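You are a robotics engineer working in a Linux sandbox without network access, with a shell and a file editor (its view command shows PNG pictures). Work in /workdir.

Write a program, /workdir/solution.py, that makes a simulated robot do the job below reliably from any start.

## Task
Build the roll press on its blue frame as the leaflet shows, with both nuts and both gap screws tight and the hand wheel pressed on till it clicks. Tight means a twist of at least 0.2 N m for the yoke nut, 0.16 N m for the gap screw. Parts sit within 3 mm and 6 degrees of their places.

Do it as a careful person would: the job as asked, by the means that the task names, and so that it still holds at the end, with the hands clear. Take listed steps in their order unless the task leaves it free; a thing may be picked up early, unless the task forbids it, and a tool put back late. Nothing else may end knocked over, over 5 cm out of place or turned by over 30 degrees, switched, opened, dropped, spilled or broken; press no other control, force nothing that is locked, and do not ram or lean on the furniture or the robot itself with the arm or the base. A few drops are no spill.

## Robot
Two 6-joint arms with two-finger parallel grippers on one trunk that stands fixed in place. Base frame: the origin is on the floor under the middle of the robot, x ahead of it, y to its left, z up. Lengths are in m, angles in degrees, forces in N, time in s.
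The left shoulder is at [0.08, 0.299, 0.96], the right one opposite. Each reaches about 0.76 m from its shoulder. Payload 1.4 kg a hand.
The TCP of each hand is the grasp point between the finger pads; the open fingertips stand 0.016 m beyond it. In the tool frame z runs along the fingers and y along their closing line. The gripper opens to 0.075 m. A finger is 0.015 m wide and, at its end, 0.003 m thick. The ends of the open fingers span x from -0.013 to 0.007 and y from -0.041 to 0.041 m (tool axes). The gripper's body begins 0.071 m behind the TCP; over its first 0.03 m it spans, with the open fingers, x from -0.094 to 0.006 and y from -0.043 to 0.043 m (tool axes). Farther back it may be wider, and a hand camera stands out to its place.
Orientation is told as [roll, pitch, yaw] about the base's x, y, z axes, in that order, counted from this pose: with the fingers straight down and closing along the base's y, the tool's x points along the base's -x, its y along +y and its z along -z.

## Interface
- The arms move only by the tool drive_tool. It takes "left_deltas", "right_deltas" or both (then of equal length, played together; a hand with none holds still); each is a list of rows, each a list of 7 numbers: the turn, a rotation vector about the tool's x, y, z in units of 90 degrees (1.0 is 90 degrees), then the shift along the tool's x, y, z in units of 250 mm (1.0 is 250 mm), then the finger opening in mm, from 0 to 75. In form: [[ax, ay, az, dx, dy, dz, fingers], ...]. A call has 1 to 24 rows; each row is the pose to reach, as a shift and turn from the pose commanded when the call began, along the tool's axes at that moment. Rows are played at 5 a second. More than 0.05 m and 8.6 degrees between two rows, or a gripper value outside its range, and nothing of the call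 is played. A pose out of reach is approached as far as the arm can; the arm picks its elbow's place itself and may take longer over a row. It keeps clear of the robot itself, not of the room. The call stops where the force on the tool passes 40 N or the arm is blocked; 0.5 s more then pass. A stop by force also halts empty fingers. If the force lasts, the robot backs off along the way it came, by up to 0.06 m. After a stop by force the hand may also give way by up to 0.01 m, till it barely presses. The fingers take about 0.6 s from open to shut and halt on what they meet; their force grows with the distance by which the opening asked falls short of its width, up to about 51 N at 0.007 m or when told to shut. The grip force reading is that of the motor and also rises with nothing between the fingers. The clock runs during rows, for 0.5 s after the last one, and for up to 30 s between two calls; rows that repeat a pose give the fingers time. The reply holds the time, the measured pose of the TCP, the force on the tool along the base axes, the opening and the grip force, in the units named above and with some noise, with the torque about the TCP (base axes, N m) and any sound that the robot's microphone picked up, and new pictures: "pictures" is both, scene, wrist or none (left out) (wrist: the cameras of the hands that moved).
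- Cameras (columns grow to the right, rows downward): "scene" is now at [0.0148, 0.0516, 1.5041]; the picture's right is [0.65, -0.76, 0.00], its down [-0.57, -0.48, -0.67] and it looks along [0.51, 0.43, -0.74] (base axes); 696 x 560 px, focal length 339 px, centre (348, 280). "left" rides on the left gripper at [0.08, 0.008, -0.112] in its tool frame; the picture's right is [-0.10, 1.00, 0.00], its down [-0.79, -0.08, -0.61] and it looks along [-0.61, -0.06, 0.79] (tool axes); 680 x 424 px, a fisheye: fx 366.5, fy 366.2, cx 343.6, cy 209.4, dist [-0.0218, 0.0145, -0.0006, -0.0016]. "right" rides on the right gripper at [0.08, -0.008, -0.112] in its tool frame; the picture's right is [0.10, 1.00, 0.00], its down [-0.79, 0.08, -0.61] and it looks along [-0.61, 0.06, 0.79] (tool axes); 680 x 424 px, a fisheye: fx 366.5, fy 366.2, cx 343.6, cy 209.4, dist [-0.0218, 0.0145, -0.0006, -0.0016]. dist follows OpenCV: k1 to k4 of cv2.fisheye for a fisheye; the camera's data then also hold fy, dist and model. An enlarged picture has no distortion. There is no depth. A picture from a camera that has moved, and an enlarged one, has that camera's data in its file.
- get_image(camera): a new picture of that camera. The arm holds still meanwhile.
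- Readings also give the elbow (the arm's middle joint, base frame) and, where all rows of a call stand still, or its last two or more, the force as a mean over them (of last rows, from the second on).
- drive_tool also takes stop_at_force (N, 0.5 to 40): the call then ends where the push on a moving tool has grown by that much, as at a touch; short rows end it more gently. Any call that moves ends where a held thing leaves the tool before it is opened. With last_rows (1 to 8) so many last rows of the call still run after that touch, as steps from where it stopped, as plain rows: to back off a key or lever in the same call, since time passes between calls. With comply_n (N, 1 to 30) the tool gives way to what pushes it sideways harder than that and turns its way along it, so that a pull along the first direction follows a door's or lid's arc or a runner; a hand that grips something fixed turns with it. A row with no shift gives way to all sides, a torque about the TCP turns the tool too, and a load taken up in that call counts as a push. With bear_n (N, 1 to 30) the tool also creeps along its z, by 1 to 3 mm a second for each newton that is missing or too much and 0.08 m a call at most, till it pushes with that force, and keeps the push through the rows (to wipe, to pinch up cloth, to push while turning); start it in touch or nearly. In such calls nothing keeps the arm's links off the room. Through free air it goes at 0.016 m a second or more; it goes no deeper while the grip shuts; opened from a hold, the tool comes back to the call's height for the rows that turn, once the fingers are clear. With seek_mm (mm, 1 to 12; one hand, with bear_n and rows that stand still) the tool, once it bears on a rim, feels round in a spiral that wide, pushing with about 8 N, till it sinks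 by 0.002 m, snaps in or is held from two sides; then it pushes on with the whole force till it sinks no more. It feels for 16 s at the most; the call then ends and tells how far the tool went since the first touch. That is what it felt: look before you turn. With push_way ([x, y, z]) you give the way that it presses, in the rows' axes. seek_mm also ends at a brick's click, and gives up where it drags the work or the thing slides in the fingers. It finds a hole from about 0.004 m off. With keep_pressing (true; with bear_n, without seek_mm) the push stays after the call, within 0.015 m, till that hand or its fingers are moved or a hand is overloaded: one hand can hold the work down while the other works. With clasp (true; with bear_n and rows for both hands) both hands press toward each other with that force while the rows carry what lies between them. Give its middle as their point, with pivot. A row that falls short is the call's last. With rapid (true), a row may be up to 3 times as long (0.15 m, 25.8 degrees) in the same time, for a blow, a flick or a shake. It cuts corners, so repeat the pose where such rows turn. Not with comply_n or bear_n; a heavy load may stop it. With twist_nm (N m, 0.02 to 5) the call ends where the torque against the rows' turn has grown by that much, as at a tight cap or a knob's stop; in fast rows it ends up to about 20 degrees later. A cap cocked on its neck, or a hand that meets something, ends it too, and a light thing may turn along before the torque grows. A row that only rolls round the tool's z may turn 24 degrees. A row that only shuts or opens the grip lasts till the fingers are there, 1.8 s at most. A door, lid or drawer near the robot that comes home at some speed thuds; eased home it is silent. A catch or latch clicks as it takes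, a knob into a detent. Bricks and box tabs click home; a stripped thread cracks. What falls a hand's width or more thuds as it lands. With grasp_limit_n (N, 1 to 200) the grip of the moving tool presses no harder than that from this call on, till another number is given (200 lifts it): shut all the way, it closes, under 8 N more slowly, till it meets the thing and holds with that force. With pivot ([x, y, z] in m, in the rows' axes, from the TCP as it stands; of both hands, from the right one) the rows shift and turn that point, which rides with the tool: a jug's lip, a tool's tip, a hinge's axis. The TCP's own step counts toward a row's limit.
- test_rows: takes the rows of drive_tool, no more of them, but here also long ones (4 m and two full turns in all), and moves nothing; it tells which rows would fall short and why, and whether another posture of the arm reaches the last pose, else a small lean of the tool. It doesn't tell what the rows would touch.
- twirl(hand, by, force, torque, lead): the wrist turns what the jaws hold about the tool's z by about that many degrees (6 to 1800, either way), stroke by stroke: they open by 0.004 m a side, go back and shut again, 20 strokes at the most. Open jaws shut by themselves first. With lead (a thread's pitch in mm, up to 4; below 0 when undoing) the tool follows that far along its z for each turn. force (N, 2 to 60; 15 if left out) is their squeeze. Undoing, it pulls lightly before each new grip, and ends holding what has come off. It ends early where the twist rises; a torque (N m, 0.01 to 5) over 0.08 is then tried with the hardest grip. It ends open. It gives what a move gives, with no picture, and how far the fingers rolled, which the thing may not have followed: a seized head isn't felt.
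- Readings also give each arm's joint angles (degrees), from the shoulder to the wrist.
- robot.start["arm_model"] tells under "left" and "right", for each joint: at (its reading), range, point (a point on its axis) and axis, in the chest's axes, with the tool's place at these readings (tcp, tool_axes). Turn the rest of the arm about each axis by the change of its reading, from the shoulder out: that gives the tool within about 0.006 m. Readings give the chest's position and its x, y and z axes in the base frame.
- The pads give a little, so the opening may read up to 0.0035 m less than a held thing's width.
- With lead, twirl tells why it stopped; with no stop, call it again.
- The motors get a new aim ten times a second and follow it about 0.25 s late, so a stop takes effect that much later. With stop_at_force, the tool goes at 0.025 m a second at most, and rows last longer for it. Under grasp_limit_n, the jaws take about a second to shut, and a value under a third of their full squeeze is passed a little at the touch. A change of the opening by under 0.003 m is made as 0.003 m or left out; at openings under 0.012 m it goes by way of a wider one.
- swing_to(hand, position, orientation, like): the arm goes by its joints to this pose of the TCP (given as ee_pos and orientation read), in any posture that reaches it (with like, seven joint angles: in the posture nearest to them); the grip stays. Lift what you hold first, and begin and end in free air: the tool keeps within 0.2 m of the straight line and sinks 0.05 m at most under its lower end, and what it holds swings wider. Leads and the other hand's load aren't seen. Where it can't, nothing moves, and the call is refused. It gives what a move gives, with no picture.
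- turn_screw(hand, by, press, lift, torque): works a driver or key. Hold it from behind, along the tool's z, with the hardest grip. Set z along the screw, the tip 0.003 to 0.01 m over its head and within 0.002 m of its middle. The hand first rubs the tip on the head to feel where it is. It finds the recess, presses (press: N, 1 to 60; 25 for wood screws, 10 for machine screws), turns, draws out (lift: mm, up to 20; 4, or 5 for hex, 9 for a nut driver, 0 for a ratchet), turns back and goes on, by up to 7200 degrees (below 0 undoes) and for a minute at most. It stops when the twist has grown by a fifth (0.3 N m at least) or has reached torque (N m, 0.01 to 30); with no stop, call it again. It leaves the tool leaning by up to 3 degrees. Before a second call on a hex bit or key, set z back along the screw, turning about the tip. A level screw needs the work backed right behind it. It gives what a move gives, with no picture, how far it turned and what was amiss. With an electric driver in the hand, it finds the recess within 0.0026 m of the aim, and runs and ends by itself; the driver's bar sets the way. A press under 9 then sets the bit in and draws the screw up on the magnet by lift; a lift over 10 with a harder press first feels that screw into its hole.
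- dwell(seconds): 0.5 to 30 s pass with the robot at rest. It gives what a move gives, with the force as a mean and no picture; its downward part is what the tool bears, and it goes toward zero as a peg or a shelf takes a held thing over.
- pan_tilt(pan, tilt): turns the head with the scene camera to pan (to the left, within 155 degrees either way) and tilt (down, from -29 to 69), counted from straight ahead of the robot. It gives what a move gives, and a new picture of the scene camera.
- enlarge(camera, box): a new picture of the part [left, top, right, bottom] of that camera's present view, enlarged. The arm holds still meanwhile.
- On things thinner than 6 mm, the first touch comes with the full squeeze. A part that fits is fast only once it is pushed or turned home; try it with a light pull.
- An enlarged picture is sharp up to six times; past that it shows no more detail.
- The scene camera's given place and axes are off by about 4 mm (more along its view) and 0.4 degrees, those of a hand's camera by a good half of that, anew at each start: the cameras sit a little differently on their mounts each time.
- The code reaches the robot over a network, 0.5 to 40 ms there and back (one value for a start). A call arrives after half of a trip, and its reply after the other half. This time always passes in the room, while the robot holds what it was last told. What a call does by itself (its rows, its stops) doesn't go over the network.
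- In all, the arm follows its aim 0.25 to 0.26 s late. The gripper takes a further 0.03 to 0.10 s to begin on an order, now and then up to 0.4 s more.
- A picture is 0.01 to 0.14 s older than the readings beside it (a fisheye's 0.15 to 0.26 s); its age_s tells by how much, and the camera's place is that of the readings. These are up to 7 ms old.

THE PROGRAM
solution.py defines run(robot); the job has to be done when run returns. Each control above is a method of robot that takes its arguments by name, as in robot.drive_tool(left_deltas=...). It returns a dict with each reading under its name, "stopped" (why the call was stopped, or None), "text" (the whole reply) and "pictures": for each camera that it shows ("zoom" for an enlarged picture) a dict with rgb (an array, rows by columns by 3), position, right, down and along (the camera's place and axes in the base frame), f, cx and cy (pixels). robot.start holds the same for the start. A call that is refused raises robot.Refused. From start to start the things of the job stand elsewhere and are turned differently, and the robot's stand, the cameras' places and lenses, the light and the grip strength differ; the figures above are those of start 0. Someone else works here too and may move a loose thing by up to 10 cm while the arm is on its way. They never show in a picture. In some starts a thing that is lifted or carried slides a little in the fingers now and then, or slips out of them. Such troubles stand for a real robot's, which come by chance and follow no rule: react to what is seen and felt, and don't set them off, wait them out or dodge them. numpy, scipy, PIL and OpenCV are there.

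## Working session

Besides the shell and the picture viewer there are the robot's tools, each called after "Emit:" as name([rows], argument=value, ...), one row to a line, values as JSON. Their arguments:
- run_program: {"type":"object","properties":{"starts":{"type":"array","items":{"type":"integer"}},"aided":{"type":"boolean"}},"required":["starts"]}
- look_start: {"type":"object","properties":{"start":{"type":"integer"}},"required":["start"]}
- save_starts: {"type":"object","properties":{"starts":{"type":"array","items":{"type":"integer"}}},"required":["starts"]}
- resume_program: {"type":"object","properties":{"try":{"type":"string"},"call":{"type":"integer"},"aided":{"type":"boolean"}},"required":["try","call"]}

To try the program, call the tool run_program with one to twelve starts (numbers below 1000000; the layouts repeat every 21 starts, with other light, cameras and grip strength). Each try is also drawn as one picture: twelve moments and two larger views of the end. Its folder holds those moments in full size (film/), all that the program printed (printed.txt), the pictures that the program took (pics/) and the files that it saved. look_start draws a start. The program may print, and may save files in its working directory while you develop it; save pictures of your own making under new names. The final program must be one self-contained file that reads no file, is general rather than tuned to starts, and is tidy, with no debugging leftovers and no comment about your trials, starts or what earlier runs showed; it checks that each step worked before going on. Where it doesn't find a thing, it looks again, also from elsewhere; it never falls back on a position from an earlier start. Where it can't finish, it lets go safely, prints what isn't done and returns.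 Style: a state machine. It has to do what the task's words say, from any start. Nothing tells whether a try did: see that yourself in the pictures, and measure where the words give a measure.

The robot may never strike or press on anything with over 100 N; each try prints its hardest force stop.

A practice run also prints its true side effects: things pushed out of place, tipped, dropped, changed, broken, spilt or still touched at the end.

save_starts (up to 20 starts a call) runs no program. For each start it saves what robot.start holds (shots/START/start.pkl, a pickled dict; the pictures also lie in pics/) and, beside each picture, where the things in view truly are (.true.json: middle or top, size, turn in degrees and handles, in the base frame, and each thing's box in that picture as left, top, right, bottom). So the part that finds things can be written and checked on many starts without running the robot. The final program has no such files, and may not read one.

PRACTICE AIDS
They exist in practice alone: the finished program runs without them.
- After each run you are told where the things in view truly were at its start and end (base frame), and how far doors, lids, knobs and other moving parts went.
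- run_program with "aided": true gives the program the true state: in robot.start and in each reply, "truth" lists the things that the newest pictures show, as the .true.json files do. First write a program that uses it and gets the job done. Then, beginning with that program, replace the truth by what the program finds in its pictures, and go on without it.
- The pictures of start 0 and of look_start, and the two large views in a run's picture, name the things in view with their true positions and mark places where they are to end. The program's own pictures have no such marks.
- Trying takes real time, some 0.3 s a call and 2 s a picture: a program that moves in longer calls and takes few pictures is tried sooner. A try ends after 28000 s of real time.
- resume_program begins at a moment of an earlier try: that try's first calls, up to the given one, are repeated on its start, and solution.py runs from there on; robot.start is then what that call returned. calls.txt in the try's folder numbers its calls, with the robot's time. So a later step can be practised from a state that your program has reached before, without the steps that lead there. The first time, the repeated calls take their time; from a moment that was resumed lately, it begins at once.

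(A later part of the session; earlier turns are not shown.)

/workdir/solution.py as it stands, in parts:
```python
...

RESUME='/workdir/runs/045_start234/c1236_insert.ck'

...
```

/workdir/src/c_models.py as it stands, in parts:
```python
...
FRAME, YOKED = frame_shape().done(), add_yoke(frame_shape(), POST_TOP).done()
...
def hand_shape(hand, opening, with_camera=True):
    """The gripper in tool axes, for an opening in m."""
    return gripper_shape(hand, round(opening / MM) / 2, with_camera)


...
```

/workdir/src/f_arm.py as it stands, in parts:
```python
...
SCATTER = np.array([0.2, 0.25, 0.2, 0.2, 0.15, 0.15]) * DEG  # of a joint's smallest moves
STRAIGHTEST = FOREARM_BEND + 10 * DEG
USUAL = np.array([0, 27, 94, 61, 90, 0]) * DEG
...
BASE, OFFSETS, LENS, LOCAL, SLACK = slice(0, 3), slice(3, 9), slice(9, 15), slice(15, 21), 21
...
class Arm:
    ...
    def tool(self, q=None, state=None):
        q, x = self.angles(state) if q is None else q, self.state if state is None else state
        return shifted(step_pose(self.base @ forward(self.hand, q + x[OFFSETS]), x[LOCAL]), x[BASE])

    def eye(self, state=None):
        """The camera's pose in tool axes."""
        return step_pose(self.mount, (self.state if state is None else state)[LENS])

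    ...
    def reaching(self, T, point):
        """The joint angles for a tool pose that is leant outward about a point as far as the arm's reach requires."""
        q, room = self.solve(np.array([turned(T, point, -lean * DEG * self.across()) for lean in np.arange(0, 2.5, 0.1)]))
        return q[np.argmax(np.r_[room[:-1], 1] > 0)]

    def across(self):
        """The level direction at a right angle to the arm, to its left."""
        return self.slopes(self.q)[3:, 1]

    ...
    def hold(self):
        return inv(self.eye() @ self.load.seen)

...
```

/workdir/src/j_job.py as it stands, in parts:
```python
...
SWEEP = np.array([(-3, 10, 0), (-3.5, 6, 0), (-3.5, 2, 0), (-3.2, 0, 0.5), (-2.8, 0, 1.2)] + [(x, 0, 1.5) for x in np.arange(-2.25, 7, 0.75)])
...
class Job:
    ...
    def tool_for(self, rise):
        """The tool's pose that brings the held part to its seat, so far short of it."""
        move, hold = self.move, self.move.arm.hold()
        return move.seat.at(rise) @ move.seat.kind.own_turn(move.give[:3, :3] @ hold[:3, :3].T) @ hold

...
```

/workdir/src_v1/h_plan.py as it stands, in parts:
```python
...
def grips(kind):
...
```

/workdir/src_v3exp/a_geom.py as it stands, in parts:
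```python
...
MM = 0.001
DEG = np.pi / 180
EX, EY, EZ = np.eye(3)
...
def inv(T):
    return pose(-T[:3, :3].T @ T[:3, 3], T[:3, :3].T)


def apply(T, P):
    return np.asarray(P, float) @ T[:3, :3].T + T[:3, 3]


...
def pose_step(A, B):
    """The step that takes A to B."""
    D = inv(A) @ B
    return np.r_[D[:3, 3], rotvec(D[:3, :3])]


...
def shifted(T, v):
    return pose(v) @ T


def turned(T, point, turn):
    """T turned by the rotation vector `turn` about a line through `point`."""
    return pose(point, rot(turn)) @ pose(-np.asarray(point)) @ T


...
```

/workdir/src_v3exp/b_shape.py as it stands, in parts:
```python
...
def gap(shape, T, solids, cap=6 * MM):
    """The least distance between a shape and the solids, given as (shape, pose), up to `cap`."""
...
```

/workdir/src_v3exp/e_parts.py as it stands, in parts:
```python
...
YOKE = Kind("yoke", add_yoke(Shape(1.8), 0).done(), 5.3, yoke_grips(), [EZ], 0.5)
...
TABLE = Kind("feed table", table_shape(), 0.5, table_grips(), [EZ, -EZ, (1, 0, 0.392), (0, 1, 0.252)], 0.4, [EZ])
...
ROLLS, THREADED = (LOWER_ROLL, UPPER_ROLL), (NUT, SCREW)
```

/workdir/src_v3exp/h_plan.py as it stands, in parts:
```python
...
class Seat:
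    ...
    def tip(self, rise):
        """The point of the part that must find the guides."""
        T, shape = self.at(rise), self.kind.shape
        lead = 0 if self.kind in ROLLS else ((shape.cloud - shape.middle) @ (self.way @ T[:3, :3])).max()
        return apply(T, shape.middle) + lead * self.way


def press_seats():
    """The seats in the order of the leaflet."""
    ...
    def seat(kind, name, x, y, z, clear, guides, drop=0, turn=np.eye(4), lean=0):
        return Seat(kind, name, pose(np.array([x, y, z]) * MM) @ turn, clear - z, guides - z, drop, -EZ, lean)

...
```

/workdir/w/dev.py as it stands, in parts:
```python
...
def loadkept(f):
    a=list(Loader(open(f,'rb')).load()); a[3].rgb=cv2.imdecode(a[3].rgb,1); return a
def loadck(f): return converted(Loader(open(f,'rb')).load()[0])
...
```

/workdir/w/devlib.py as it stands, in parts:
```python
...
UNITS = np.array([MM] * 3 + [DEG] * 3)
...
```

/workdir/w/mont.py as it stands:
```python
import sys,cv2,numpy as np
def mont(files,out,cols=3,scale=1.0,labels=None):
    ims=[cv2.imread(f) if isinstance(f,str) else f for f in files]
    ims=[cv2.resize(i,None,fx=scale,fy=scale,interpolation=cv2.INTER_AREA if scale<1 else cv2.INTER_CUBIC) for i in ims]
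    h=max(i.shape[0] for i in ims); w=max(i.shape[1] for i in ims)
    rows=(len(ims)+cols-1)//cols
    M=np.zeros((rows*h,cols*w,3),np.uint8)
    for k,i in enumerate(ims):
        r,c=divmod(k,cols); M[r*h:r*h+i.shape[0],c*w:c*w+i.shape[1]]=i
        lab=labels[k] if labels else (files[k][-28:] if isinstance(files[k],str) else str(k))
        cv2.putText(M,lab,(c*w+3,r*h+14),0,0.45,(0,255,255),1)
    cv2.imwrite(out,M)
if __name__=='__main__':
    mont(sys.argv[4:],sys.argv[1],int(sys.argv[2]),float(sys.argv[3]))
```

```bash
cd /workdir && export OMP_NUM_THREADS=1 && tail -8 runs/056_start234/notes.txt | cut -c1-150; cat w/k.py; python3 - <<'E'
import pickle,numpy as np
np.set_printoptions(precision=1,suppress=True,linewidth=200)
L=pickle.load(open('/workdir/runs/056_start234/log.pkl','rb'))
for e in L[:42]:
    if e['tag'] in('follow','locate'):
        print(e['n'],e['tag'],np.degrees(e['q']),'F',e['wrench'][:3], ('goal',np.degrees(e['route'][-1]-e['angles']).round(1)) if e['tag']=='follow' else ('loc',(e['state'][15:18]*1000).round(1),np.degrees(e['state'][21]).round(2)))
E
python3 w/k.py 2 1.3 056_start234:1239,1240,1245,1249
```

```text
[1358 2650s]   locate 0.54 [ 0.03 -1.31  0.64 -0.02 -0.07  0.12] chi 1.2
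[1360 2653s]   settled 2 2.61 [-4.72 -4.41 -2.98 -2.    0.53 -0.76]
[1360 2653s] lined [ 2.25  2.79 22.58  2.   -0.71  0.75] 40.2
[1361 2656s]   swept [-2.06 -0.13  7.23  0.48  1.69  0.79] 34.406 [-3.   -0.91 -0.  ]
[1362 2658s]   swept [-0.43  0.88  7.3   0.53  1.61  0.81] 32.524 [-3.5  -1.11  0.1 ]
[1363 2659s]   swept [11.43  7.95 21.78  2.06 -0.98  0.81] 29.406 [-8.29 -4.32  4.2 ]
[1366 2661s]   locate 0.54 [ 7.82  2.64 -2.59 -0.05 -0.06 -0.08] chi 10.7
[1366 2661s] dive [-4.97 -0.05  8.16  0.84  1.13  0.85] 1.444 [-14.39  -8.75   3.68]
"""k.py cols scale RUN:n,n ...  -> draws kept fits (prior in red, fit in green)"""
exec(open('/workdir/w/dev.py').read())
cols,scale=int(sys.argv[1]),float(sys.argv[2]); ims=[]; names=[]
for a in sys.argv[3:]:
    run,ns=a.split(':')
    for n in ns.split(','):
        for f in sorted(glob.glob(f'/workdir/runs/{run}/k{int(n):04d}_*.pkl')):
            shape,T,info,v,bl,search,fit=loadkept(f)
            im=(255*(v.rgb/255)**.8).astype(np.uint8)[:,:,::-1].copy()
            for P,col in ((T,(0,0,255)),(fit.T,(0,255,0))):
                for q in seen_edges(shape,P,v,bl)[1]: cv2.circle(im,(int(q[0]*16),int(q[1]*16)),14,col,-1,cv2.LINE_AA,4)
            im=cv2.resize(im[::-1,::-1] if v.told[2,3]<1.4 else im,None,fx=scale*600/im.shape[0],fy=scale*600/im.shape[0],interpolation=cv2.INTER_AREA)
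            cv2.putText(im,f"{run[-3:]} {os.path.basename(f)[1:-4]} {fit.share:.2f}",(3,14),0,.5,(0,255,255),1); ims.append(im)
h=max(i.shape[0] for i in ims); w=max(i.shape[1] for i in ims)
ims=[cv2.copyMakeBorder(i,0,h-i.shape[0],0,w-i.shape[1],0) for i in ims]; ims+=[ims[0]*0]*(-len(ims)%cols)
cv2.imwrite('/workdir/w/m1.png',np.vstack([np.hstack(ims[i:i+cols]) for i in range(0,len(ims),cols)]))
1237 follow [ 32.4  63.4  29.5  36.  111.8  27.6] F [-4.4 -3.3 -0.7] ('goal', array([0.2, 1.3, 0.1, 0.5, 0.1, 0.1]))
1240 locate [ 32.4  63.6  29.1  36.4 111.8  27.6] F [-3.5 -2.4 -1.2] ('loc', array([-0.2,  0.4, -3.7]), np.float64(-0.07))
1243 follow [ 32.6  71.1  28.5  31.6 112.5  27.5] F [4.  2.8 0.3] ('goal', array([ 0. , -1.7,  1.3, -0.4, -0.5,  0.1]))
1245 locate [ 32.6  71.1  28.5  31.6 112.5  27.5] F [3.7 2.5 0.1] ('loc', array([ 6.3, -3. , -2.7]), np.float64(-0.16))
1247 follow [ 32.3  71.6  29.1  29.6 111.3  27.9] F [-6.2 -2.6  3.7] ('goal', array([-0.1,  2.6, -3. ,  2.3, -0.4,  0.1]))
1249 locate [ 32.3  71.6  29.1  29.6 111.3  27.9] F [-6.4 -2.7  3.5] ('loc', array([ 8.9, -3.2, -5.5]), np.float64(-0.18))
1251 follow [ 32.3  72.5  27.6  29.6 111.6  27.5] F [-3.2 -2.  -0.6] ('goal', array([-0. ,  0.7,  1.5, -0.2,  0.1,  0.1]))
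1252 follow [ 32.4  73.6  29.   29.1 111.6  27.5] F [3.3 3.1 0. ] ('goal', array([-0. ,  0.3, -1.4,  1.3,  0.1,  0. ]))
1255 locate [ 32.4  73.3  29.   28.7 111.6  27.5] F [ 1.7  1.9 -0.8] ('loc', array([ 8. , -2.6, -8.3]), np.float64(-0.2))
1257 follow [ 32.5  71.4  31.8  28.6 111.6  27.6] F [-2.7 -1.8 -5.3] ('goal', array([-0.1,  1.6, -2.8,  1.3,  0.2, -0.1]))
1258 follow [ 32.5  72.7  32.6  26.5 112.4  27.8] F [ 1.4  1.6 -2.1] ('goal', array([-0. , -1. , -0.8,  1.8, -0.3, -0.2]))
1261 locate [ 32.5  72.3  32.6  27.1 112.3  27.8] F [-0.6 -0.3 -1.6] ('loc', array([ 7.9, -1.9, -6. ]), np.float64(-0.2))
1262 follow [ 32.5  71.1  32.5  28.5 111.8  27.9] F [-1.1 -0.2 -1.5] ('goal', array([-0. ,  0. ,  0.1,  0. ,  0.5, -0.1]))
1263 follow [ 32.6  70.7  33.2  28.3 111.9  27.9] F [-3.6 -1.  -6. ] ('goal', array([-0.1,  0.4, -0.7,  0.4,  0.3, -0.3]))
1266 locate [ 32.6  73.8  30.4  28.1 111.9  27.9] F [-2.5 -2.   0.7] ('loc', array([ 6.3, -0.4, -3.5]), np.float64(-0.19))
1267 follow [ 32.1  72.3  31.8  29.2 110.3  28. ] F [-0.1 -0.1 -1.9] ('goal', array([-0.2, -0.4, -0.2, -0.6,  0.8, -0.1]))
1269 locate [ 32.1  72.3  31.8  29.2 110.3  28. ] F [-0.1  0.7 -2.7] ('loc', array([ 4.7, -2.3, -6.8]), np.float64(0.06))
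1270 follow [ 32.1  71.9  32.3  28.8 110.4  28.2] F [-3.2 -0.9 -4.5] ('goal', array([ 0. , -0.3, -0.5,  0.1,  1. , -0.2]))
1271 follow [ 32.3  72.5  30.8  28.8 110.9  28.2] F [ 3.4  0.8 -3. ] ('goal', array([ 0. , -1.2,  1.6, -0.1,  0.5, -0.3]))
1273 locate [ 32.3  72.5  30.8  28.7 110.9  28.2] F [ 2.7  1.6 -2.7] ('loc', array([ 5.5, -2.2, -4. ]), np.float64(-0.07))
1274 follow [ 32.4  72.5  29.3  28.3 110.9  28.1] F [-1.7 -0.8 -2.8] ('goal', array([-0. , -0.5,  1.4,  1.2,  0.6, -0.3]))
1275 follow [ 32.6  74.2  29.6  29.6 111.5  28.1] F [-2.9 -2.4  1.1] ('goal', array([-0.2, -1.5, -0.3,  0.7,  0. , -0.3]))
```

View /workdir/w/m1.png

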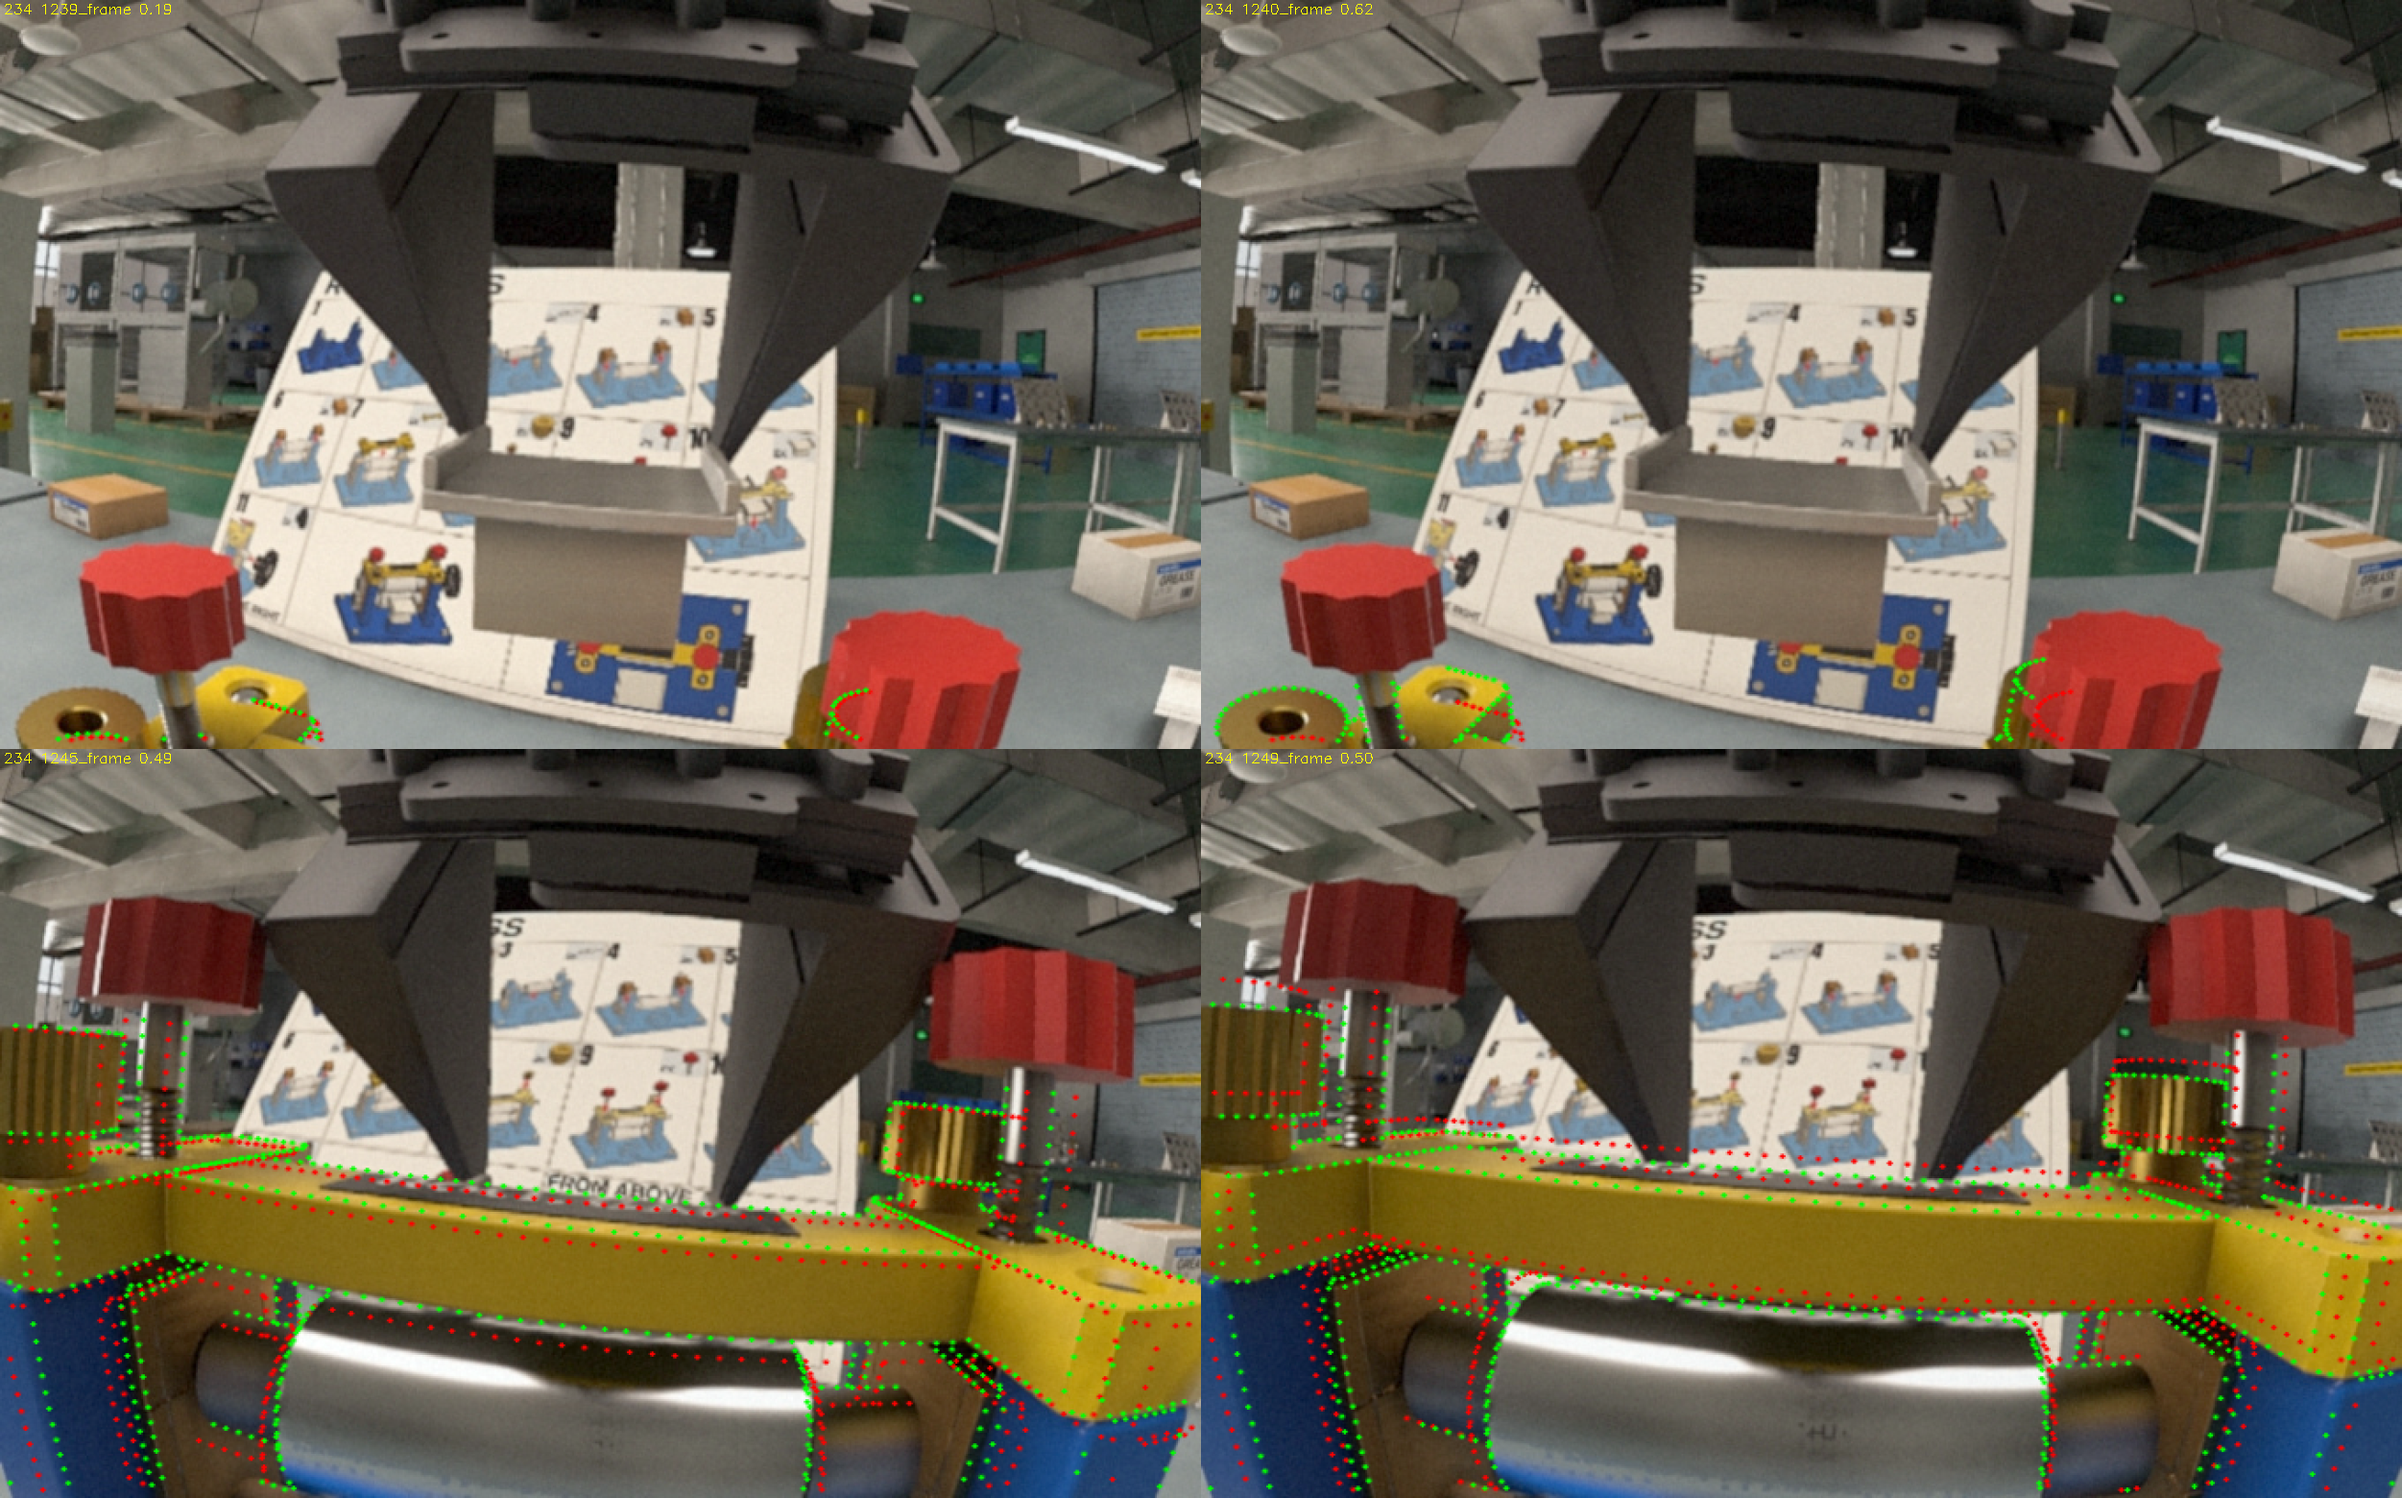

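```bash
cd /workdir && export OMP_NUM_THREADS=1 && cat w/t90.py; cat > w/t95.py <<'E'
exec(open('/workdir/w/dev.py').read())
job=loadck('/workdir/runs/045_start234/c1236_insert.ck'); arm,seat=job.move.arm,job.move.seat
L=pickle.load(open('/workdir/runs/056_start234/log.pkl','rb'))
shape,T,info,v,bl,search,fit=loadkept(glob.glob('/workdir/runs/056_start234/k1241*')[0])
print('STRAIGHTEST',STRAIGHTEST/DEG,'offsets',arm.state[OFFSETS]/DEG,'base',arm.state[BASE]/MM,'lens',arm.state[LENS]/UNITS)
print('give',job.move.give[:3,3]/MM,job.move.give[:3,2],'old hold',arm.hold()[:3,3]/MM)
arm.load.seen=inv(v.T)@fit.T
print('new hold',arm.hold()[:3,3]/MM,arm.hold()[:3,2])
for n in (1261,1298,1336,1358):
    e=[e for e in L if e['tag']=='locate' and e['n']>=n][0]; e2=L[[id(x) for x in L].index(id(e))+1]
    arm.state,arm.q=e2['state'],e2['q']
    out=np.cross(arm.across(),EZ); tip=seat.tip(seat.entry); steps=SWEEP[:,:2]@[out,EZ]*MM
    print(n,'local',arm.state[LOCAL]/UNITS,'base',arm.state[BASE]/MM)
    for k in (0,4,8,11,14,17):
        q=arm.reaching(shifted(job.tool_for(seat.entry),steps[k]),tip); print('  ',SWEEP[k],q[1:4]/DEG,(pose_step(seat.T,arm.tool(q)@inv(arm.hold()))/UNITS)[[0,2,4]])
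E
python3 w/t95.py
```

```text
exec(open('/workdir/w/dev.py').read())
seats=press_seats(); i=[s.name for s in seats].index('rear feed table'); seat=seats[i]
solids=[(FRAME,np.eye(4))]+[(s.kind.shape,s.T) for s in seats[:i]]
yoke=[(s.kind.shape,s.T) for s in seats[:i] if s.kind is YOKE]; knobs=[(s.kind.shape,s.T) for s in seats[:i] if s.kind in THREADED]
for hand in ('left','right'):
  out=unit(np.array([0.59,-0.3*SIDE[hand],0])*(1,1,0)); out=rot(-SIDE[hand]*33*DEG*EZ)@EX
  for g in (212,215):
    grip=TABLE.grips[g]; sh=hand_shape(hand,grip.width)
    print(hand,g,'cols r=10,8,6,4,2,0,-2,-4  (yoke/knobs)')
    for h in (20,12,8,4,0,-3):
        T=shifted(seat.T,(seat.entry+h*MM)*EZ)@grip.T
        print('%3d'%h,' '.join('%4.1f/%4.1f'%tuple(gap(sh,shifted(T,-r*MM*out),s)/MM for s in (yoke,knobs)) for r in (10,8,6,4,2,0,-2,-4)))
STRAIGHTEST 23.76078511179124 offsets [ 0.01  0.9  -0.64  4.31  2.05 -4.98] base [18.24  6.54 -1.04] lens [ 0.76 -0.48  0.91 -0.08  0.1  -0.01]
give [14.42  0.   45.98] [ 0.73  0.   -0.68] old hold [-15.17   2.4   45.21]
new hold [-12.09   0.1   45.74] [-0.74 -0.   -0.67]
1261 local [ 6.88 -0.39 -3.85 -0.02  0.08  0.07] base [18.18  6.52 -1.06]
   [-3. 10.  0.] [70.5  33.71 28.04] [-2.52 19.59 -0.  ]
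   [-2.8  0.   1.2] [70.82 35.36 26.08] [-2.35  9.59 -0.  ]
   [0.  0.  1.5] [72.67 31.64 27.94] [ 0.    9.59 -0.  ]
   [2.25 0.   1.5 ] [74.52 27.94 29.8 ] [ 1.9   9.59 -0.  ]
   [4.5 0.  1.5] [76.48 24.02 31.66] [ 3.79  9.6  -0.08]
   [6.75 0.   1.5 ] [76.56 24.08 31.02] [ 5.69  9.66 -0.51]
1298 local [ 4.76 -3.04 -3.   -0.13  0.1   0.06] base [18.07  6.51 -1.05]
   [-3. 10.  0.] [70.49 33.94 27.96] [-2.55 19.6  -0.  ]
   [-2.8  0.   1.2] [70.82 35.56 26.02] [-2.38  9.6  -0.  ]
   [0.  0.  1.5] [72.66 31.88 27.85] [-0.   9.6 -0. ]
   [2.25 0.   1.5 ] [74.47 28.23 29.68] [ 1.91  9.6  -0.  ]
   [4.5 0.  1.5] [76.39 24.41 31.49] [ 3.82  9.61 -0.08]
   [6.75 0.   1.5 ] [76.47 24.45 30.86] [ 5.73  9.67 -0.5 ]
1336 local [ 5.36  1.27 -3.03 -0.06  0.17  0.17] base [18.05  6.46 -1.05]
   [-3. 10.  0.] [69.08 36.71 26.38] [-2.53 19.58 -0.  ]
   [-2.8  0.   1.2] [69.5  38.15 24.52] [-2.36  9.58 -0.  ]
   [0.  0.  1.5] [71.12 34.93 26.12] [ 0.    9.58 -0.  ]
   [2.25 0.   1.5 ] [72.62 31.92 27.63] [ 1.9   9.58 -0.  ]
   [4.5 0.  1.5] [74.44 28.28 29.46] [ 3.8   9.58 -0.  ]
   [6.75 0.   1.5 ] [76.35 24.47 31.26] [ 5.7   9.59 -0.08]
1358 local [ 3.02  0.1  -0.74 -0.04  0.18  0.11] base [17.89  6.53 -0.92]
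   [-3. 10.  0.] [67.91 39.06 25.26] [-2.54 19.59  0.  ]
   [-2.8  0.   1.2] [68.4  40.37 23.46] [-2.37  9.59 -0.  ]
   [0.  0.  1.5] [69.86 37.46 24.9 ] [ 0.01  9.59 -0.  ]
   [2.25 0.   1.5 ] [71.18 34.83 26.21] [ 1.92  9.59 -0.  ]
   [4.5 0.  1.5] [72.7  31.8  27.73] [ 3.83  9.59 -0.  ]
   [6.75 0.   1.5 ] [74.53 28.12 29.57] [5.74 9.59 0.  ]
```

```bash
cd /workdir && export OMP_NUM_THREADS=1 && head -c 700 shots/1/pics/000_scene.true.json; echo; sed -n 60,371p src/h_plan.py
```

```text
{"time_s": 0.0, "things": [{"name": "lower roll", "centre": [0.434, 0.224, 0.771], "size": [0.037, 0.037, 0.171], "yaw": 15.0, "tilt": 90, "foot_top_z": [0.752, 0.79], "box": [218, 322, 246, 342]}, {"name": "long-ended upper roll", "centre": [0.506, 0.233, 0.771], "size": [0.037, 0.037, 0.192], "yaw": 15.0, "tilt": 90, "foot_top_z": [0.752, 0.79], "box": [216, 298, 251, 319]}, {"name": "press yoke", "centre": [0.638, 0.264, 0.746], "size": [0.156, 0.072, 0.012], "yaw": -101.0, "tilt": 0, "foot_top_z": [0.74, 0.752]}, {"name": "half bearing", "centre": [0.472, 0.091, 0.749], "size": [0.025, 0.039, 0.018], "yaw": -104.0, "tilt": 0, "foot_top_z": [0.74, 0.758]}, {"name": "double bearing", "cent
        self.parts.append(part)
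        self.top.append(part.middle()[:2])
        place = footing(part.T)
        if part.stand and all(norm((place - T)[:3, 3]) > 15 * MM for _, T in self.stands):
            self.stands.append((part.stand, place))

    def solids(self, without=None):
        return self.press + self.stands + [(p.kind.shape, p.T) for p in self.parts if p is not without] + self.fixtures

    def free_spots(self, size, without, count=6):
        """Places with room for a part of this size, well apart, the roomiest first."""
        hull = cv2.convexHull(np.float32(self.top))
        grid = np.stack(np.meshgrid(*[np.arange(*span, 0.015) for span in BENCH_AREA.T]), -1).reshape(-1, 2)
        grid = grid[[cv2.pointPolygonTest(hull, tuple(p), True) > 0.01 for p in grid]]
        taken = np.vstack([apply(T, shape.skin)[:, :2] for shape, T in self.solids(without)])
        room = np.where((np.abs(grid) < FRAME.high[:2]).all(1), 0, cKDTree(taken).query(grid)[0])
        spots = []
        for i in np.argsort(0.15 * grid[:, 0] - np.minimum(room, size + 0.05)):
            if room[i] > min(size, 0.035) + 0.01 and all(norm(grid[i] - spot[:2]) > 0.07 for spot in spots):
                spots.append(np.r_[grid[i], 0])
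        return spots[:count]


# ---------------------------------------------------------------- choosing arms and grips

FIRST_STROKE = 60 * DEG  # the least turn that the hand which brings a nut or screw must give it
STROKE_TURN, STROKE_PACE = 8 * DEG, np.array([5, 4, 5, 9, 9, 9]) * DEG  # of the tool and of the joints, in a row


def posture_cost(arm, tools, steps):
    """For many tool poses: the cost of standing in each, and after each of the steps; inf where out of reach."""
    room = np.min([arm.solve(step @ tools)[1] for step in steps], 0)
    tilt = np.arctan2(-tools[..., 2, 0], -tools[..., 2, 2]) / DEG
    cost = 2 * (1 - ramp(room, 0, 15 * DEG)) ** 2 + 8 * (1 - ramp(room, 0, 5.4 * DEG)) + 2 * tools[..., 2, 1] ** 2
    return np.where(room < 0, np.inf, cost + 1.5 * (np.maximum(tilt - 20, 0) / 35) ** 2 + np.maximum(10 - tilt, 0) / 60)


def crowding(least, limit):
    """The cost of passing so near to something."""
    return np.inf if least < limit else 3 * max(0, 1 - least / (6 * MM)) ** 2


def hover_over(kind):
    """How far the hand rises from a grip until the part, or the fingers, are clear."""
    return {SCREW: 40, WHEEL: 55, YOKE: 30}.get(kind, 38) * MM


class Station:
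    """A pose in which a part is taken or left. Its costs for each arm, grip and turn of the part count the arm's
    posture at first; what the hand may run into is added where a plan asks for it."""

    def __init__(self, arms, kind, T, steps, solids, holds):
        self.arms, self.kind, self.T, self.solids, self.holds = arms, kind, T, solids, holds
        self.costs, self.checked = np.full((len(arms),) + holds.shape[:2], np.inf, np.float32), {}
        tools = T @ holds
        fit = (tools[..., 2, 2] < -0.2) & (np.abs(tools[..., 2, 1]) < 0.65)
        fit[fit] = lowest(hand_shape("left", 0), tools[fit]) > -0.5 * MM
        for costs, arm in zip(self.costs, arms):
            costs[fit] = posture_cost(arm, tools[fit], steps)

    def check(self, a, g, grip):
        """The full cost of the cheapest turn for an arm and a grip, the hold, and the rise at which to let go."""
        t = int(self.costs[a, g].argmin())
        if (a, g, t) not in self.checked:
            cost, self.checked[a, g, t] = self.hindrance(self.arms[a].hand, grip, self.holds[g, t])
            self.costs[a, g, t] += cost
        return self.costs[a, g, t], self.holds[g, t], self.checked[a, g, t]

    def best(self, grip):
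        """The same for the truly cheapest turn, where there is just one arm and one grip."""
        while (0, 0, self.costs[0, 0].argmin()) not in self.checked:
            self.check(0, 0, grip)
        return self.check(0, 0, grip)


class Spot(Station):
    """A station on the bench."""

    def __init__(self, arms, kind, T, solids, holds, vacant=False):
        super().__init__(arms, kind, T, [np.eye(4), pose(hover_over(kind) * EZ)], solids, holds)
        self.vacant = vacant

    def hindrance(self, hand, grip, hold):
        if self.vacant and gap(self.kind.shape, self.T, self.solids, 10 * MM) < 10 * MM:
            self.costs[:] = np.inf
        shape, T = hand_shape(hand, grip.wide), self.T @ hold
        least = lowest(shape, T) + 2 * MM
        for rise in (0, 12, 25, 40):
            if least >= 1.5 * MM:
                least = min(least, gap(shape, shifted(T, rise * MM * EZ), self.solids + [(self.kind.shape, self.T)]))
        return crowding(least, 1.5 * MM), 0.0


class Berth(Station):
    """A station in the press. A threaded part must also be turned there."""

    def __init__(self, arms, seat, solids, holds):
        self.seat = seat
        self.turns = [turned(np.eye(4), seat.T[:3, 3], -a * FIRST_STROKE * EZ) for a in (0.5, 1) if seat.kind in THREADED]
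        steps = [seat.at(rise) @ inv(seat.T) for rise in (seat.drop / 2, seat.approach / 2, seat.approach)] + self.turns
        super().__init__(arms, seat.kind, seat.T, steps, solids, holds)

    def hindrance(self, hand, grip, hold):
        seat, shape = self.seat, hand_shape(hand, grip.loose)
        limit, passing = (-0.5 * MM, hand_shape(hand, grip.width)) if seat.kind is TABLE else (1.5 * MM, shape)
        least, best = 6 * MM, (np.inf, 0.0)
        rises = np.arange(seat.drop, seat.approach, 12 * MM)[1:]
        for T in [turn @ seat.T for turn in self.turns] + [seat.at(rise) for rise in [seat.drop, *rises, seat.approach]]:
            if least >= limit:
                least = min(least, gap(passing, T @ hold, self.solids))
        for rise in np.linspace(seat.drop, 0, 1 + min(12, int(seat.drop / MM))):
            if crowding(least, limit) < best[0]:
                least = min(least, gap(shape, seat.at(rise) @ hold, self.solids))
                best = min(best, (crowding(least, limit) + 2 * rise / max(seat.drop, MM), rise))
        return best


class Move:
    """An arm takes a part with a grip and brings it to a seat. `take` and `give` are the tool's poses in the part's axes."""

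    def __init__(self, arm, grip, part, take, seat, give, release):
        self.arm, self.grip, self.part, self.take = arm, grip, part, take
        self.seat, self.give, self.release = seat, give, release


def spare_seat(kind, T):
    return Seat(kind, "spare spot", T, hover_over(kind) / MM)


def spare_spots(arms, kind, bench, without, holds):
    """All the ways to lay a part down on a free place of the bench."""
    solids = bench.solids(without)
    return [Spot(arms, kind, pose(at, rot(yaw * EZ)) @ rest.T, solids, holds, True)
            for at in bench.free_spots(kind.shape.size, without) for rest in kind.rests if rest.stand is None
            for yaw in np.arange(0, rest.period - 1e-6, 15 * DEG)]


def cheapest_path(costs, sources, fees, regrip, legs):
    """From a table of costs by station and by grip, with the goal in its last row: the total, and the legs as
    (station, grip, station), from one of the first `sources` stations. `regrip` is the cost of each further leg."""
    stages = costs[sources:-1]
    ahead, values = [costs[-1] + fees], []
    for _ in range(legs - 1):
        values.append((stages + ahead[-1]).min(1))
        ahead.append((stages + values[-1][:, None]).min(0) + fees + regrip)
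    totals = costs[:sources] + np.array(ahead)[:, None]
    left, here, grip = np.unravel_index(totals.argmin(), totals.shape)
    path = []
    for leg in range(left - 1, -1, -1):
        stage = (stages[:, grip] + values[leg]).argmin()
        path.append((here, grip, sources + stage))
        here, grip = sources + stage, (stages[stage] + ahead[leg]).argmin()
    return totals.min(), path + [(here, grip, len(costs) - 1)]


def best_move(arms, parts, seat, bench, failed):
    """The first move on the cheapest way for one of the parts to the seat, or None. A part that no grip takes
    straight there is laid down on the way. Arms and grips that are listed as failed cost more."""
    kind, count, regrip = seat.kind, len(seat.kind.grips), 4 + 0.7 * seat.kind.weight
    fees = np.float32([grip.cost + 1.5 * failed.count((arm, grip)) for arm in arms for grip in kind.grips])
    stations = [Spot(arms, kind, part.T, bench.solids(part), kind.holds) for part in parts]
    goal = Berth(arms, seat, bench.solids(parts[0] if len(parts) == 1 else None), kind.holds)
    goal.costs[:, [grip.cost == MAKESHIFT for grip in kind.grips]] = np.inf
    bound, best = 60.0, None
    for legs in (1, 4):
        if legs > 1 and bound > regrip + 4:
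            stations += spare_spots(arms, kind, bench, parts[0] if len(parts) == 1 else None, kind.holds)
        row = stations + [goal]
        costs = np.array([station.costs.min(-1).ravel() for station in row])
        for _ in range(1500):
            hope, path = cheapest_path(costs, len(parts), fees, regrip, legs if len(stations) > len(parts) else 1)
            if hope > bound - 0.3 * len(path):
                break
            ends = [[row[i].check(*divmod(k, count), kind.grips[k % count]) for i in (start, end)] for start, k, end in path]
            total = sum(take[0] + give[0] + fees[k] + regrip for (take, give), (_, k, _) in zip(ends, path)) - regrip
            if total < bound:
                (start, k, end), (take, give) = path[0], ends[0]
                target = seat if row[end] is goal else spare_seat(kind, row[end].T)
                bound, best = total, Move(arms[k // count], kind.grips[k % count], parts[start], take[1], target, *give[1:])
                best.note = round(float(total), 1), [(arms[k // count].hand[0], int(k % count)) for _, k, _ in path], _  # DEV
            for i in {i for start, _, end in path for i in (start, end)}:
                costs[i] = row[i].costs.min(-1).ravel()
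    return best


def present_holds(arm):
    return np.array([[turn @ arm.hold() for turn in arm.load.kind.turns]])


def revised_move(move, bench):
    """The move as it must be made with the part as it now lies in the hand; None if it cannot be made so."""
    cost, give, release = Berth([move.arm], move.seat, bench.solids(), present_holds(move.arm)).best(move.grip)
    return Move(move.arm, move.grip, move.part, move.take, move.seat, give, release) if cost < np.inf else None


def best_set_down(move, bench):
    """A move that lays the part, as the arm now holds it, on a free place of the bench; None if there is none."""
    arm, kind = move.arm, move.part.kind
    spots = spare_spots([arm], kind, bench, None, present_holds(arm))
    for _ in range(200 * bool(spots)):
        spot = min(spots, key=lambda s: s.costs.min() + 3 * (1 - s.T[2, :3] @ move.part.T[2, :3]))
        hope = spot.costs.min()
        cost, give, _ = spot.best(move.grip)
        if cost < hope + 0.3:
            return Move(arm, move.grip, move.part, move.take, spare_seat(kind, spot.T), give, 0.0)
    return None


class Winding:
    """How an arm turns a threaded part: with this grip, in strokes from the bearing `high` to `low`.
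    A stroke is as long as one call allows, and keeps the elbow well bent."""

    def __init__(self, arm, seat, grip, solids):
        self.arm, self.seat, self.grip = arm, seat, grip
        shape, bearings = hand_shape(arm.hand, grip.wide), np.arange(-160, 161, 5) * DEG
        poses = np.array([self.tool(bearing, 0) for bearing in bearings])
        q, room = arm.solve(poses)
        free = (np.minimum(room, arm.solve(shifted(poses, seat.approach * EZ))[1]) > 8 * DEG) & (q[:, 2] > 50 * DEG)
        free[free] = [gap(shape, T, solids) > 2.5 * MM for T in poses[free]]
        rows = np.maximum((np.abs(np.diff(q, axis=0)) / STROKE_PACE).max(1), 5 * DEG / STROKE_TURN)
        along = np.r_[0, np.cumsum(np.where(free[1:] & free[:-1], rows, 99))]
        ends = np.searchsorted(along, along + 17, "right") - 1
        first = np.argmax(bearings[ends] - bearings - 1e-3 * (along[ends] - along))
        self.low, self.high = bearings[first], bearings[ends[first]]

    def tool(self, bearing, rise):
        return self.seat.at(rise) @ pose(R=rot(bearing * EZ)) @ self.grip.T

    def arc(self, last, rise):
        """The joint angles from the present bearing to another, one set a row."""
        across = (inv(self.seat.T) @ self.arm.tool())[:3, 1]
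        bearings = np.linspace(np.arctan2(-across[0], across[1]), last, 40)
        route = self.arm.solve(np.array([self.tool(bearing, rise) for bearing in bearings]))[0]
        return paced(self.arm, route, STROKE_TURN, STROKE_PACE)


def best_winding(arms, seat, solids):
    """The arm and grip with the longest stroke; deep and upright grips are liked better."""
    usual = seat.kind.grips[0]
    grips = [Grip(apply(usual.T, usual.pad) / MM, 0, tilt, usual.width / MM, cost + 25 * (tilt / 70) ** 4, (0, depth))
             for tilt in (0, 20, 40, 50, 60, 70) for depth, cost in ((4, 0), (7, 6), (10, 22))]
    choices = [Winding(arm, seat, grip, solids) for grip in grips for arm in arms]
    return max(choices, key=lambda w: w.high - w.low - w.grip.cost * DEG)


# ---------------------------------------------------------------- routes

def ascent(arm, q, bodies, height):
    """The joint angles on the way up from q until everything in the hand is above `height`."""
    route = [q]
    while len(route) < 30 and min(lowest(shape, arm.tool(route[-1]) @ place) for shape, place in bodies) < height:
        q, room = arm.solve(shifted(arm.tool(route[-1]), 10 * MM * EZ))
        route.append(q if room > 3 * DEG else route[-1] - 1 * DEG * JOINT[1])
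    return route


def paced(arm, route, turn=6.5 * DEG, joints=6.5 * DEG):
    """The route in even steps, one a row, with a gentle start and end."""
    poses = [arm.tool(q) for q in route]
    steps = np.array([pose_step(a, b) for a, b in zip(poses, poses[1:])]).reshape(-1, 2, 3)
    lengths = np.c_[np.linalg.norm(steps, axis=2) / (32 * MM, turn), np.abs(np.diff(route, axis=0)) / joints]
    along = np.r_[0, np.cumsum(lengths.max(1) + 1e-6)]
    pace = np.ones(int(along[-1] + 2.3))
    pace[[0, -1]] = 0.35
    marks = np.cumsum(pace) / pace.sum() * along[-1]
    return np.array([np.interp(marks, along, joint) for joint in np.transpose(route)]).T


def way_back(arm, distance):
    """The route by which the arm came, backward, up to where the tool was so far from here."""
    route = [arm.angles()]
    for q in arm.trail[::-1]:
        route.append(q)
        if norm((arm.tool(q) - arm.tool())[:3, 3]) > distance:
            break
    return paced(arm, route)


def passage(arm, goal, solids, berth):
    """The lowest route to the joint angles `goal` that keeps the hand and its load so far from the solids."""
    def room(q):
        T = arm.tool(q)
        return min(min(gap(shape, T @ place, solids, berth + 5 * MM), lowest(shape, T @ place)) for shape, place in bodies)

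    bodies = [(hand_shape(arm.hand, max(arm.opening, arm.width)), np.eye(4))]
    if arm.load:
        bodies.append((arm.load.kind.shape, inv(arm.hold())))
    start = arm.angles()
    near = norm((arm.tool(goal) - arm.tool())[:2, 3]) < 50 * MM
    routes = []
    for height in np.array([0] * near + [80, 110, 140, 170, 200, 240]) * MM:
        up, down = ascent(arm, start, bodies, height), ascent(arm, goal, bodies, height)
        across = np.linspace(up[-1], down[-1], 3 + int(np.abs(up[-1] - down[-1]).max() / (2 * DEG)))
        route = up + list(across[1:-1]) + down[::-1]
        least = min(room(q) for q in across)
        routes.append((least, route))
        if least >= (min(room(start), room(goal)) - 1 * MM if height == 0 else berth):
            return paced(arm, route)
    return paced(arm, max(routes, key=lambda r: r[0])[1])


def vantage(arm, target, solids, turn, least_tilt, distance):
    """A tool pose from which the hand camera looks straight at the target, turned so far from the arm's own
    direction; None if the arm reaches none."""
    toward = target - apply(arm.base, shoulder(arm.hand))
    for tilt in np.arange(least_tilt, 61, 5) * DEG:
        R = tool_axes(tilt, np.arctan2(toward[1], toward[0]) + turn * DEG)
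        T = pose(target - R @ (arm.mount[:3, 3] + distance * arm.mount[:3, 2]), R)
        shape = hand_shape(arm.hand, 75 * MM)
        if arm.solve(T)[1] > 10 * DEG and min(lowest(shape, T), gap(shape, T, solids, 40 * MM)) >= 40 * MM:
            return T
    return None
```

```bash
cd /workdir && export OMP_NUM_THREADS=1 && cat > w/t96.py <<'E'
exec(open('/workdir/w/dev.py').read())
seats=press_seats(); i=[s.name for s in seats].index('rear feed table'); seat=seats[i]
solids=[(FRAME,np.eye(4))]+[(s.kind.shape,s.T) for s in seats[:i]]
yoke=[(s.kind.shape,s.T) for s in seats[:i] if s.kind is YOKE]; knobs=[(s.kind.shape,s.T) for s in seats[:i] if s.kind in THREADED]
for g in (208,212,215):
    grip=TABLE.grips[g]; sh=hand_shape('right',grip.width); print(g,grip.T[:3,3]/MM,np.degrees(np.arctan2(grip.T[0,2],-grip.T[2,2])))
    for lean in (0,2,4):
        row=[]
        for h in (5,10,15,20,25,30,35,40,45,50,60):
            T0=shifted(turned(seat.T,apply(seat.T,TABLE.shape.middle),-lean*DEG*EY),h*MM*EZ)@grip.T
            xs=np.arange(14,-14.1,-1); ok=[min(gap(sh,shifted(T0,x*MM*EX+y*MM*EY),yoke+knobs) for y in (-0.7,0.7))>0 for x in xs]
            k=ok.index(False) if False in ok else len(ok)
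            row.append('%d:%3d'%(h,xs[k-1] if k else 99))
        print('  lean',lean,' '.join(row))
E
python3 w/t96.py; grep -n "TABLE" -B1 -A6 src/e_parts.py | head -60
```

```text
208 [15.08  0.   46.41] 43.0
  lean 0 5:-11 10:-14 15:-13 20: -7 25: -7 30: -7 35:-13 40:-14 45:-14 50:-14 60:-14
  lean 2 5: -9 10:-13 15:-11 20: -5 25: -5 30: -5 35: -8 40:-14 45:-14 50:-14 60:-14
  lean 4 5: -5 10:-12 15: -8 20: -5 25: -3 30: -3 35: -5 40:-14 45:-14 50:-14 60:-14
212 [14.42  0.   45.98] 47.0
  lean 0 5: -6 10:-11 15:-12 20: -7 25: -4 30: -4 35: -4 40:-12 45:-14 50:-14 60:-14
  lean 2 5: -2 10: -9 15:-10 20: -7 25: -2 30: -2 35: -2 40: -7 45:-14 50:-14 60:-14
  lean 4 5:  0 10: -4 15: -9 20: -5 25:  0 30:  0 35:  0 40: -2 45:-14 50:-14 60:-14
215 [13.95  0.   45.63] 50.0
  lean 0 5:  1 10: -6 15:-11 20: -7 25: -4 30: -2 35: -2 40: -4 45:-14 50:-14 60:-14
  lean 2 5:  3 10: -2 15: -9 20: -7 25: -2 30:  0 35:  0 40:  0 45: -8 50:-14 60:-14
  lean 4 5:  7 10:  0 15: -5 20: -4 25:  0 30:  3 35:  3 40:  3 45: -6 50:-14 60:-14
117-             [(1, 0, 0.3), EX, -EZ], 0.42, (), EZ, 12, (SCREW_BLOCK, 4))
118:TABLE = Kind("feed table", table_shape(), 0.5, table_grips(), [EZ, -EZ, (1, 0, 0.392), (0, 1, 0.252)], 0.4, [EZ])
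119-WHEEL = Kind("hand wheel", wheel_shape(), 0.5, pinches(90, 60.8, (0, 10, 0), [(0, 7, 0, 0), (0, 16, 0, 1)], 10, pad=(-3, 4)),
120-             [EY, -EY, EZ, (0, -1, 0.98)], 0.45, (), EY, 14, (CRADLE, 36))
121:KINDS = [HALF, DOUBLE, LOWER_ROLL, UPPER_ROLL, YOKE, NUT, SCREW, TABLE, WHEEL]
122-ROLLS, THREADED = (LOWER_ROLL, UPPER_ROLL), (NUT, SCREW)
```

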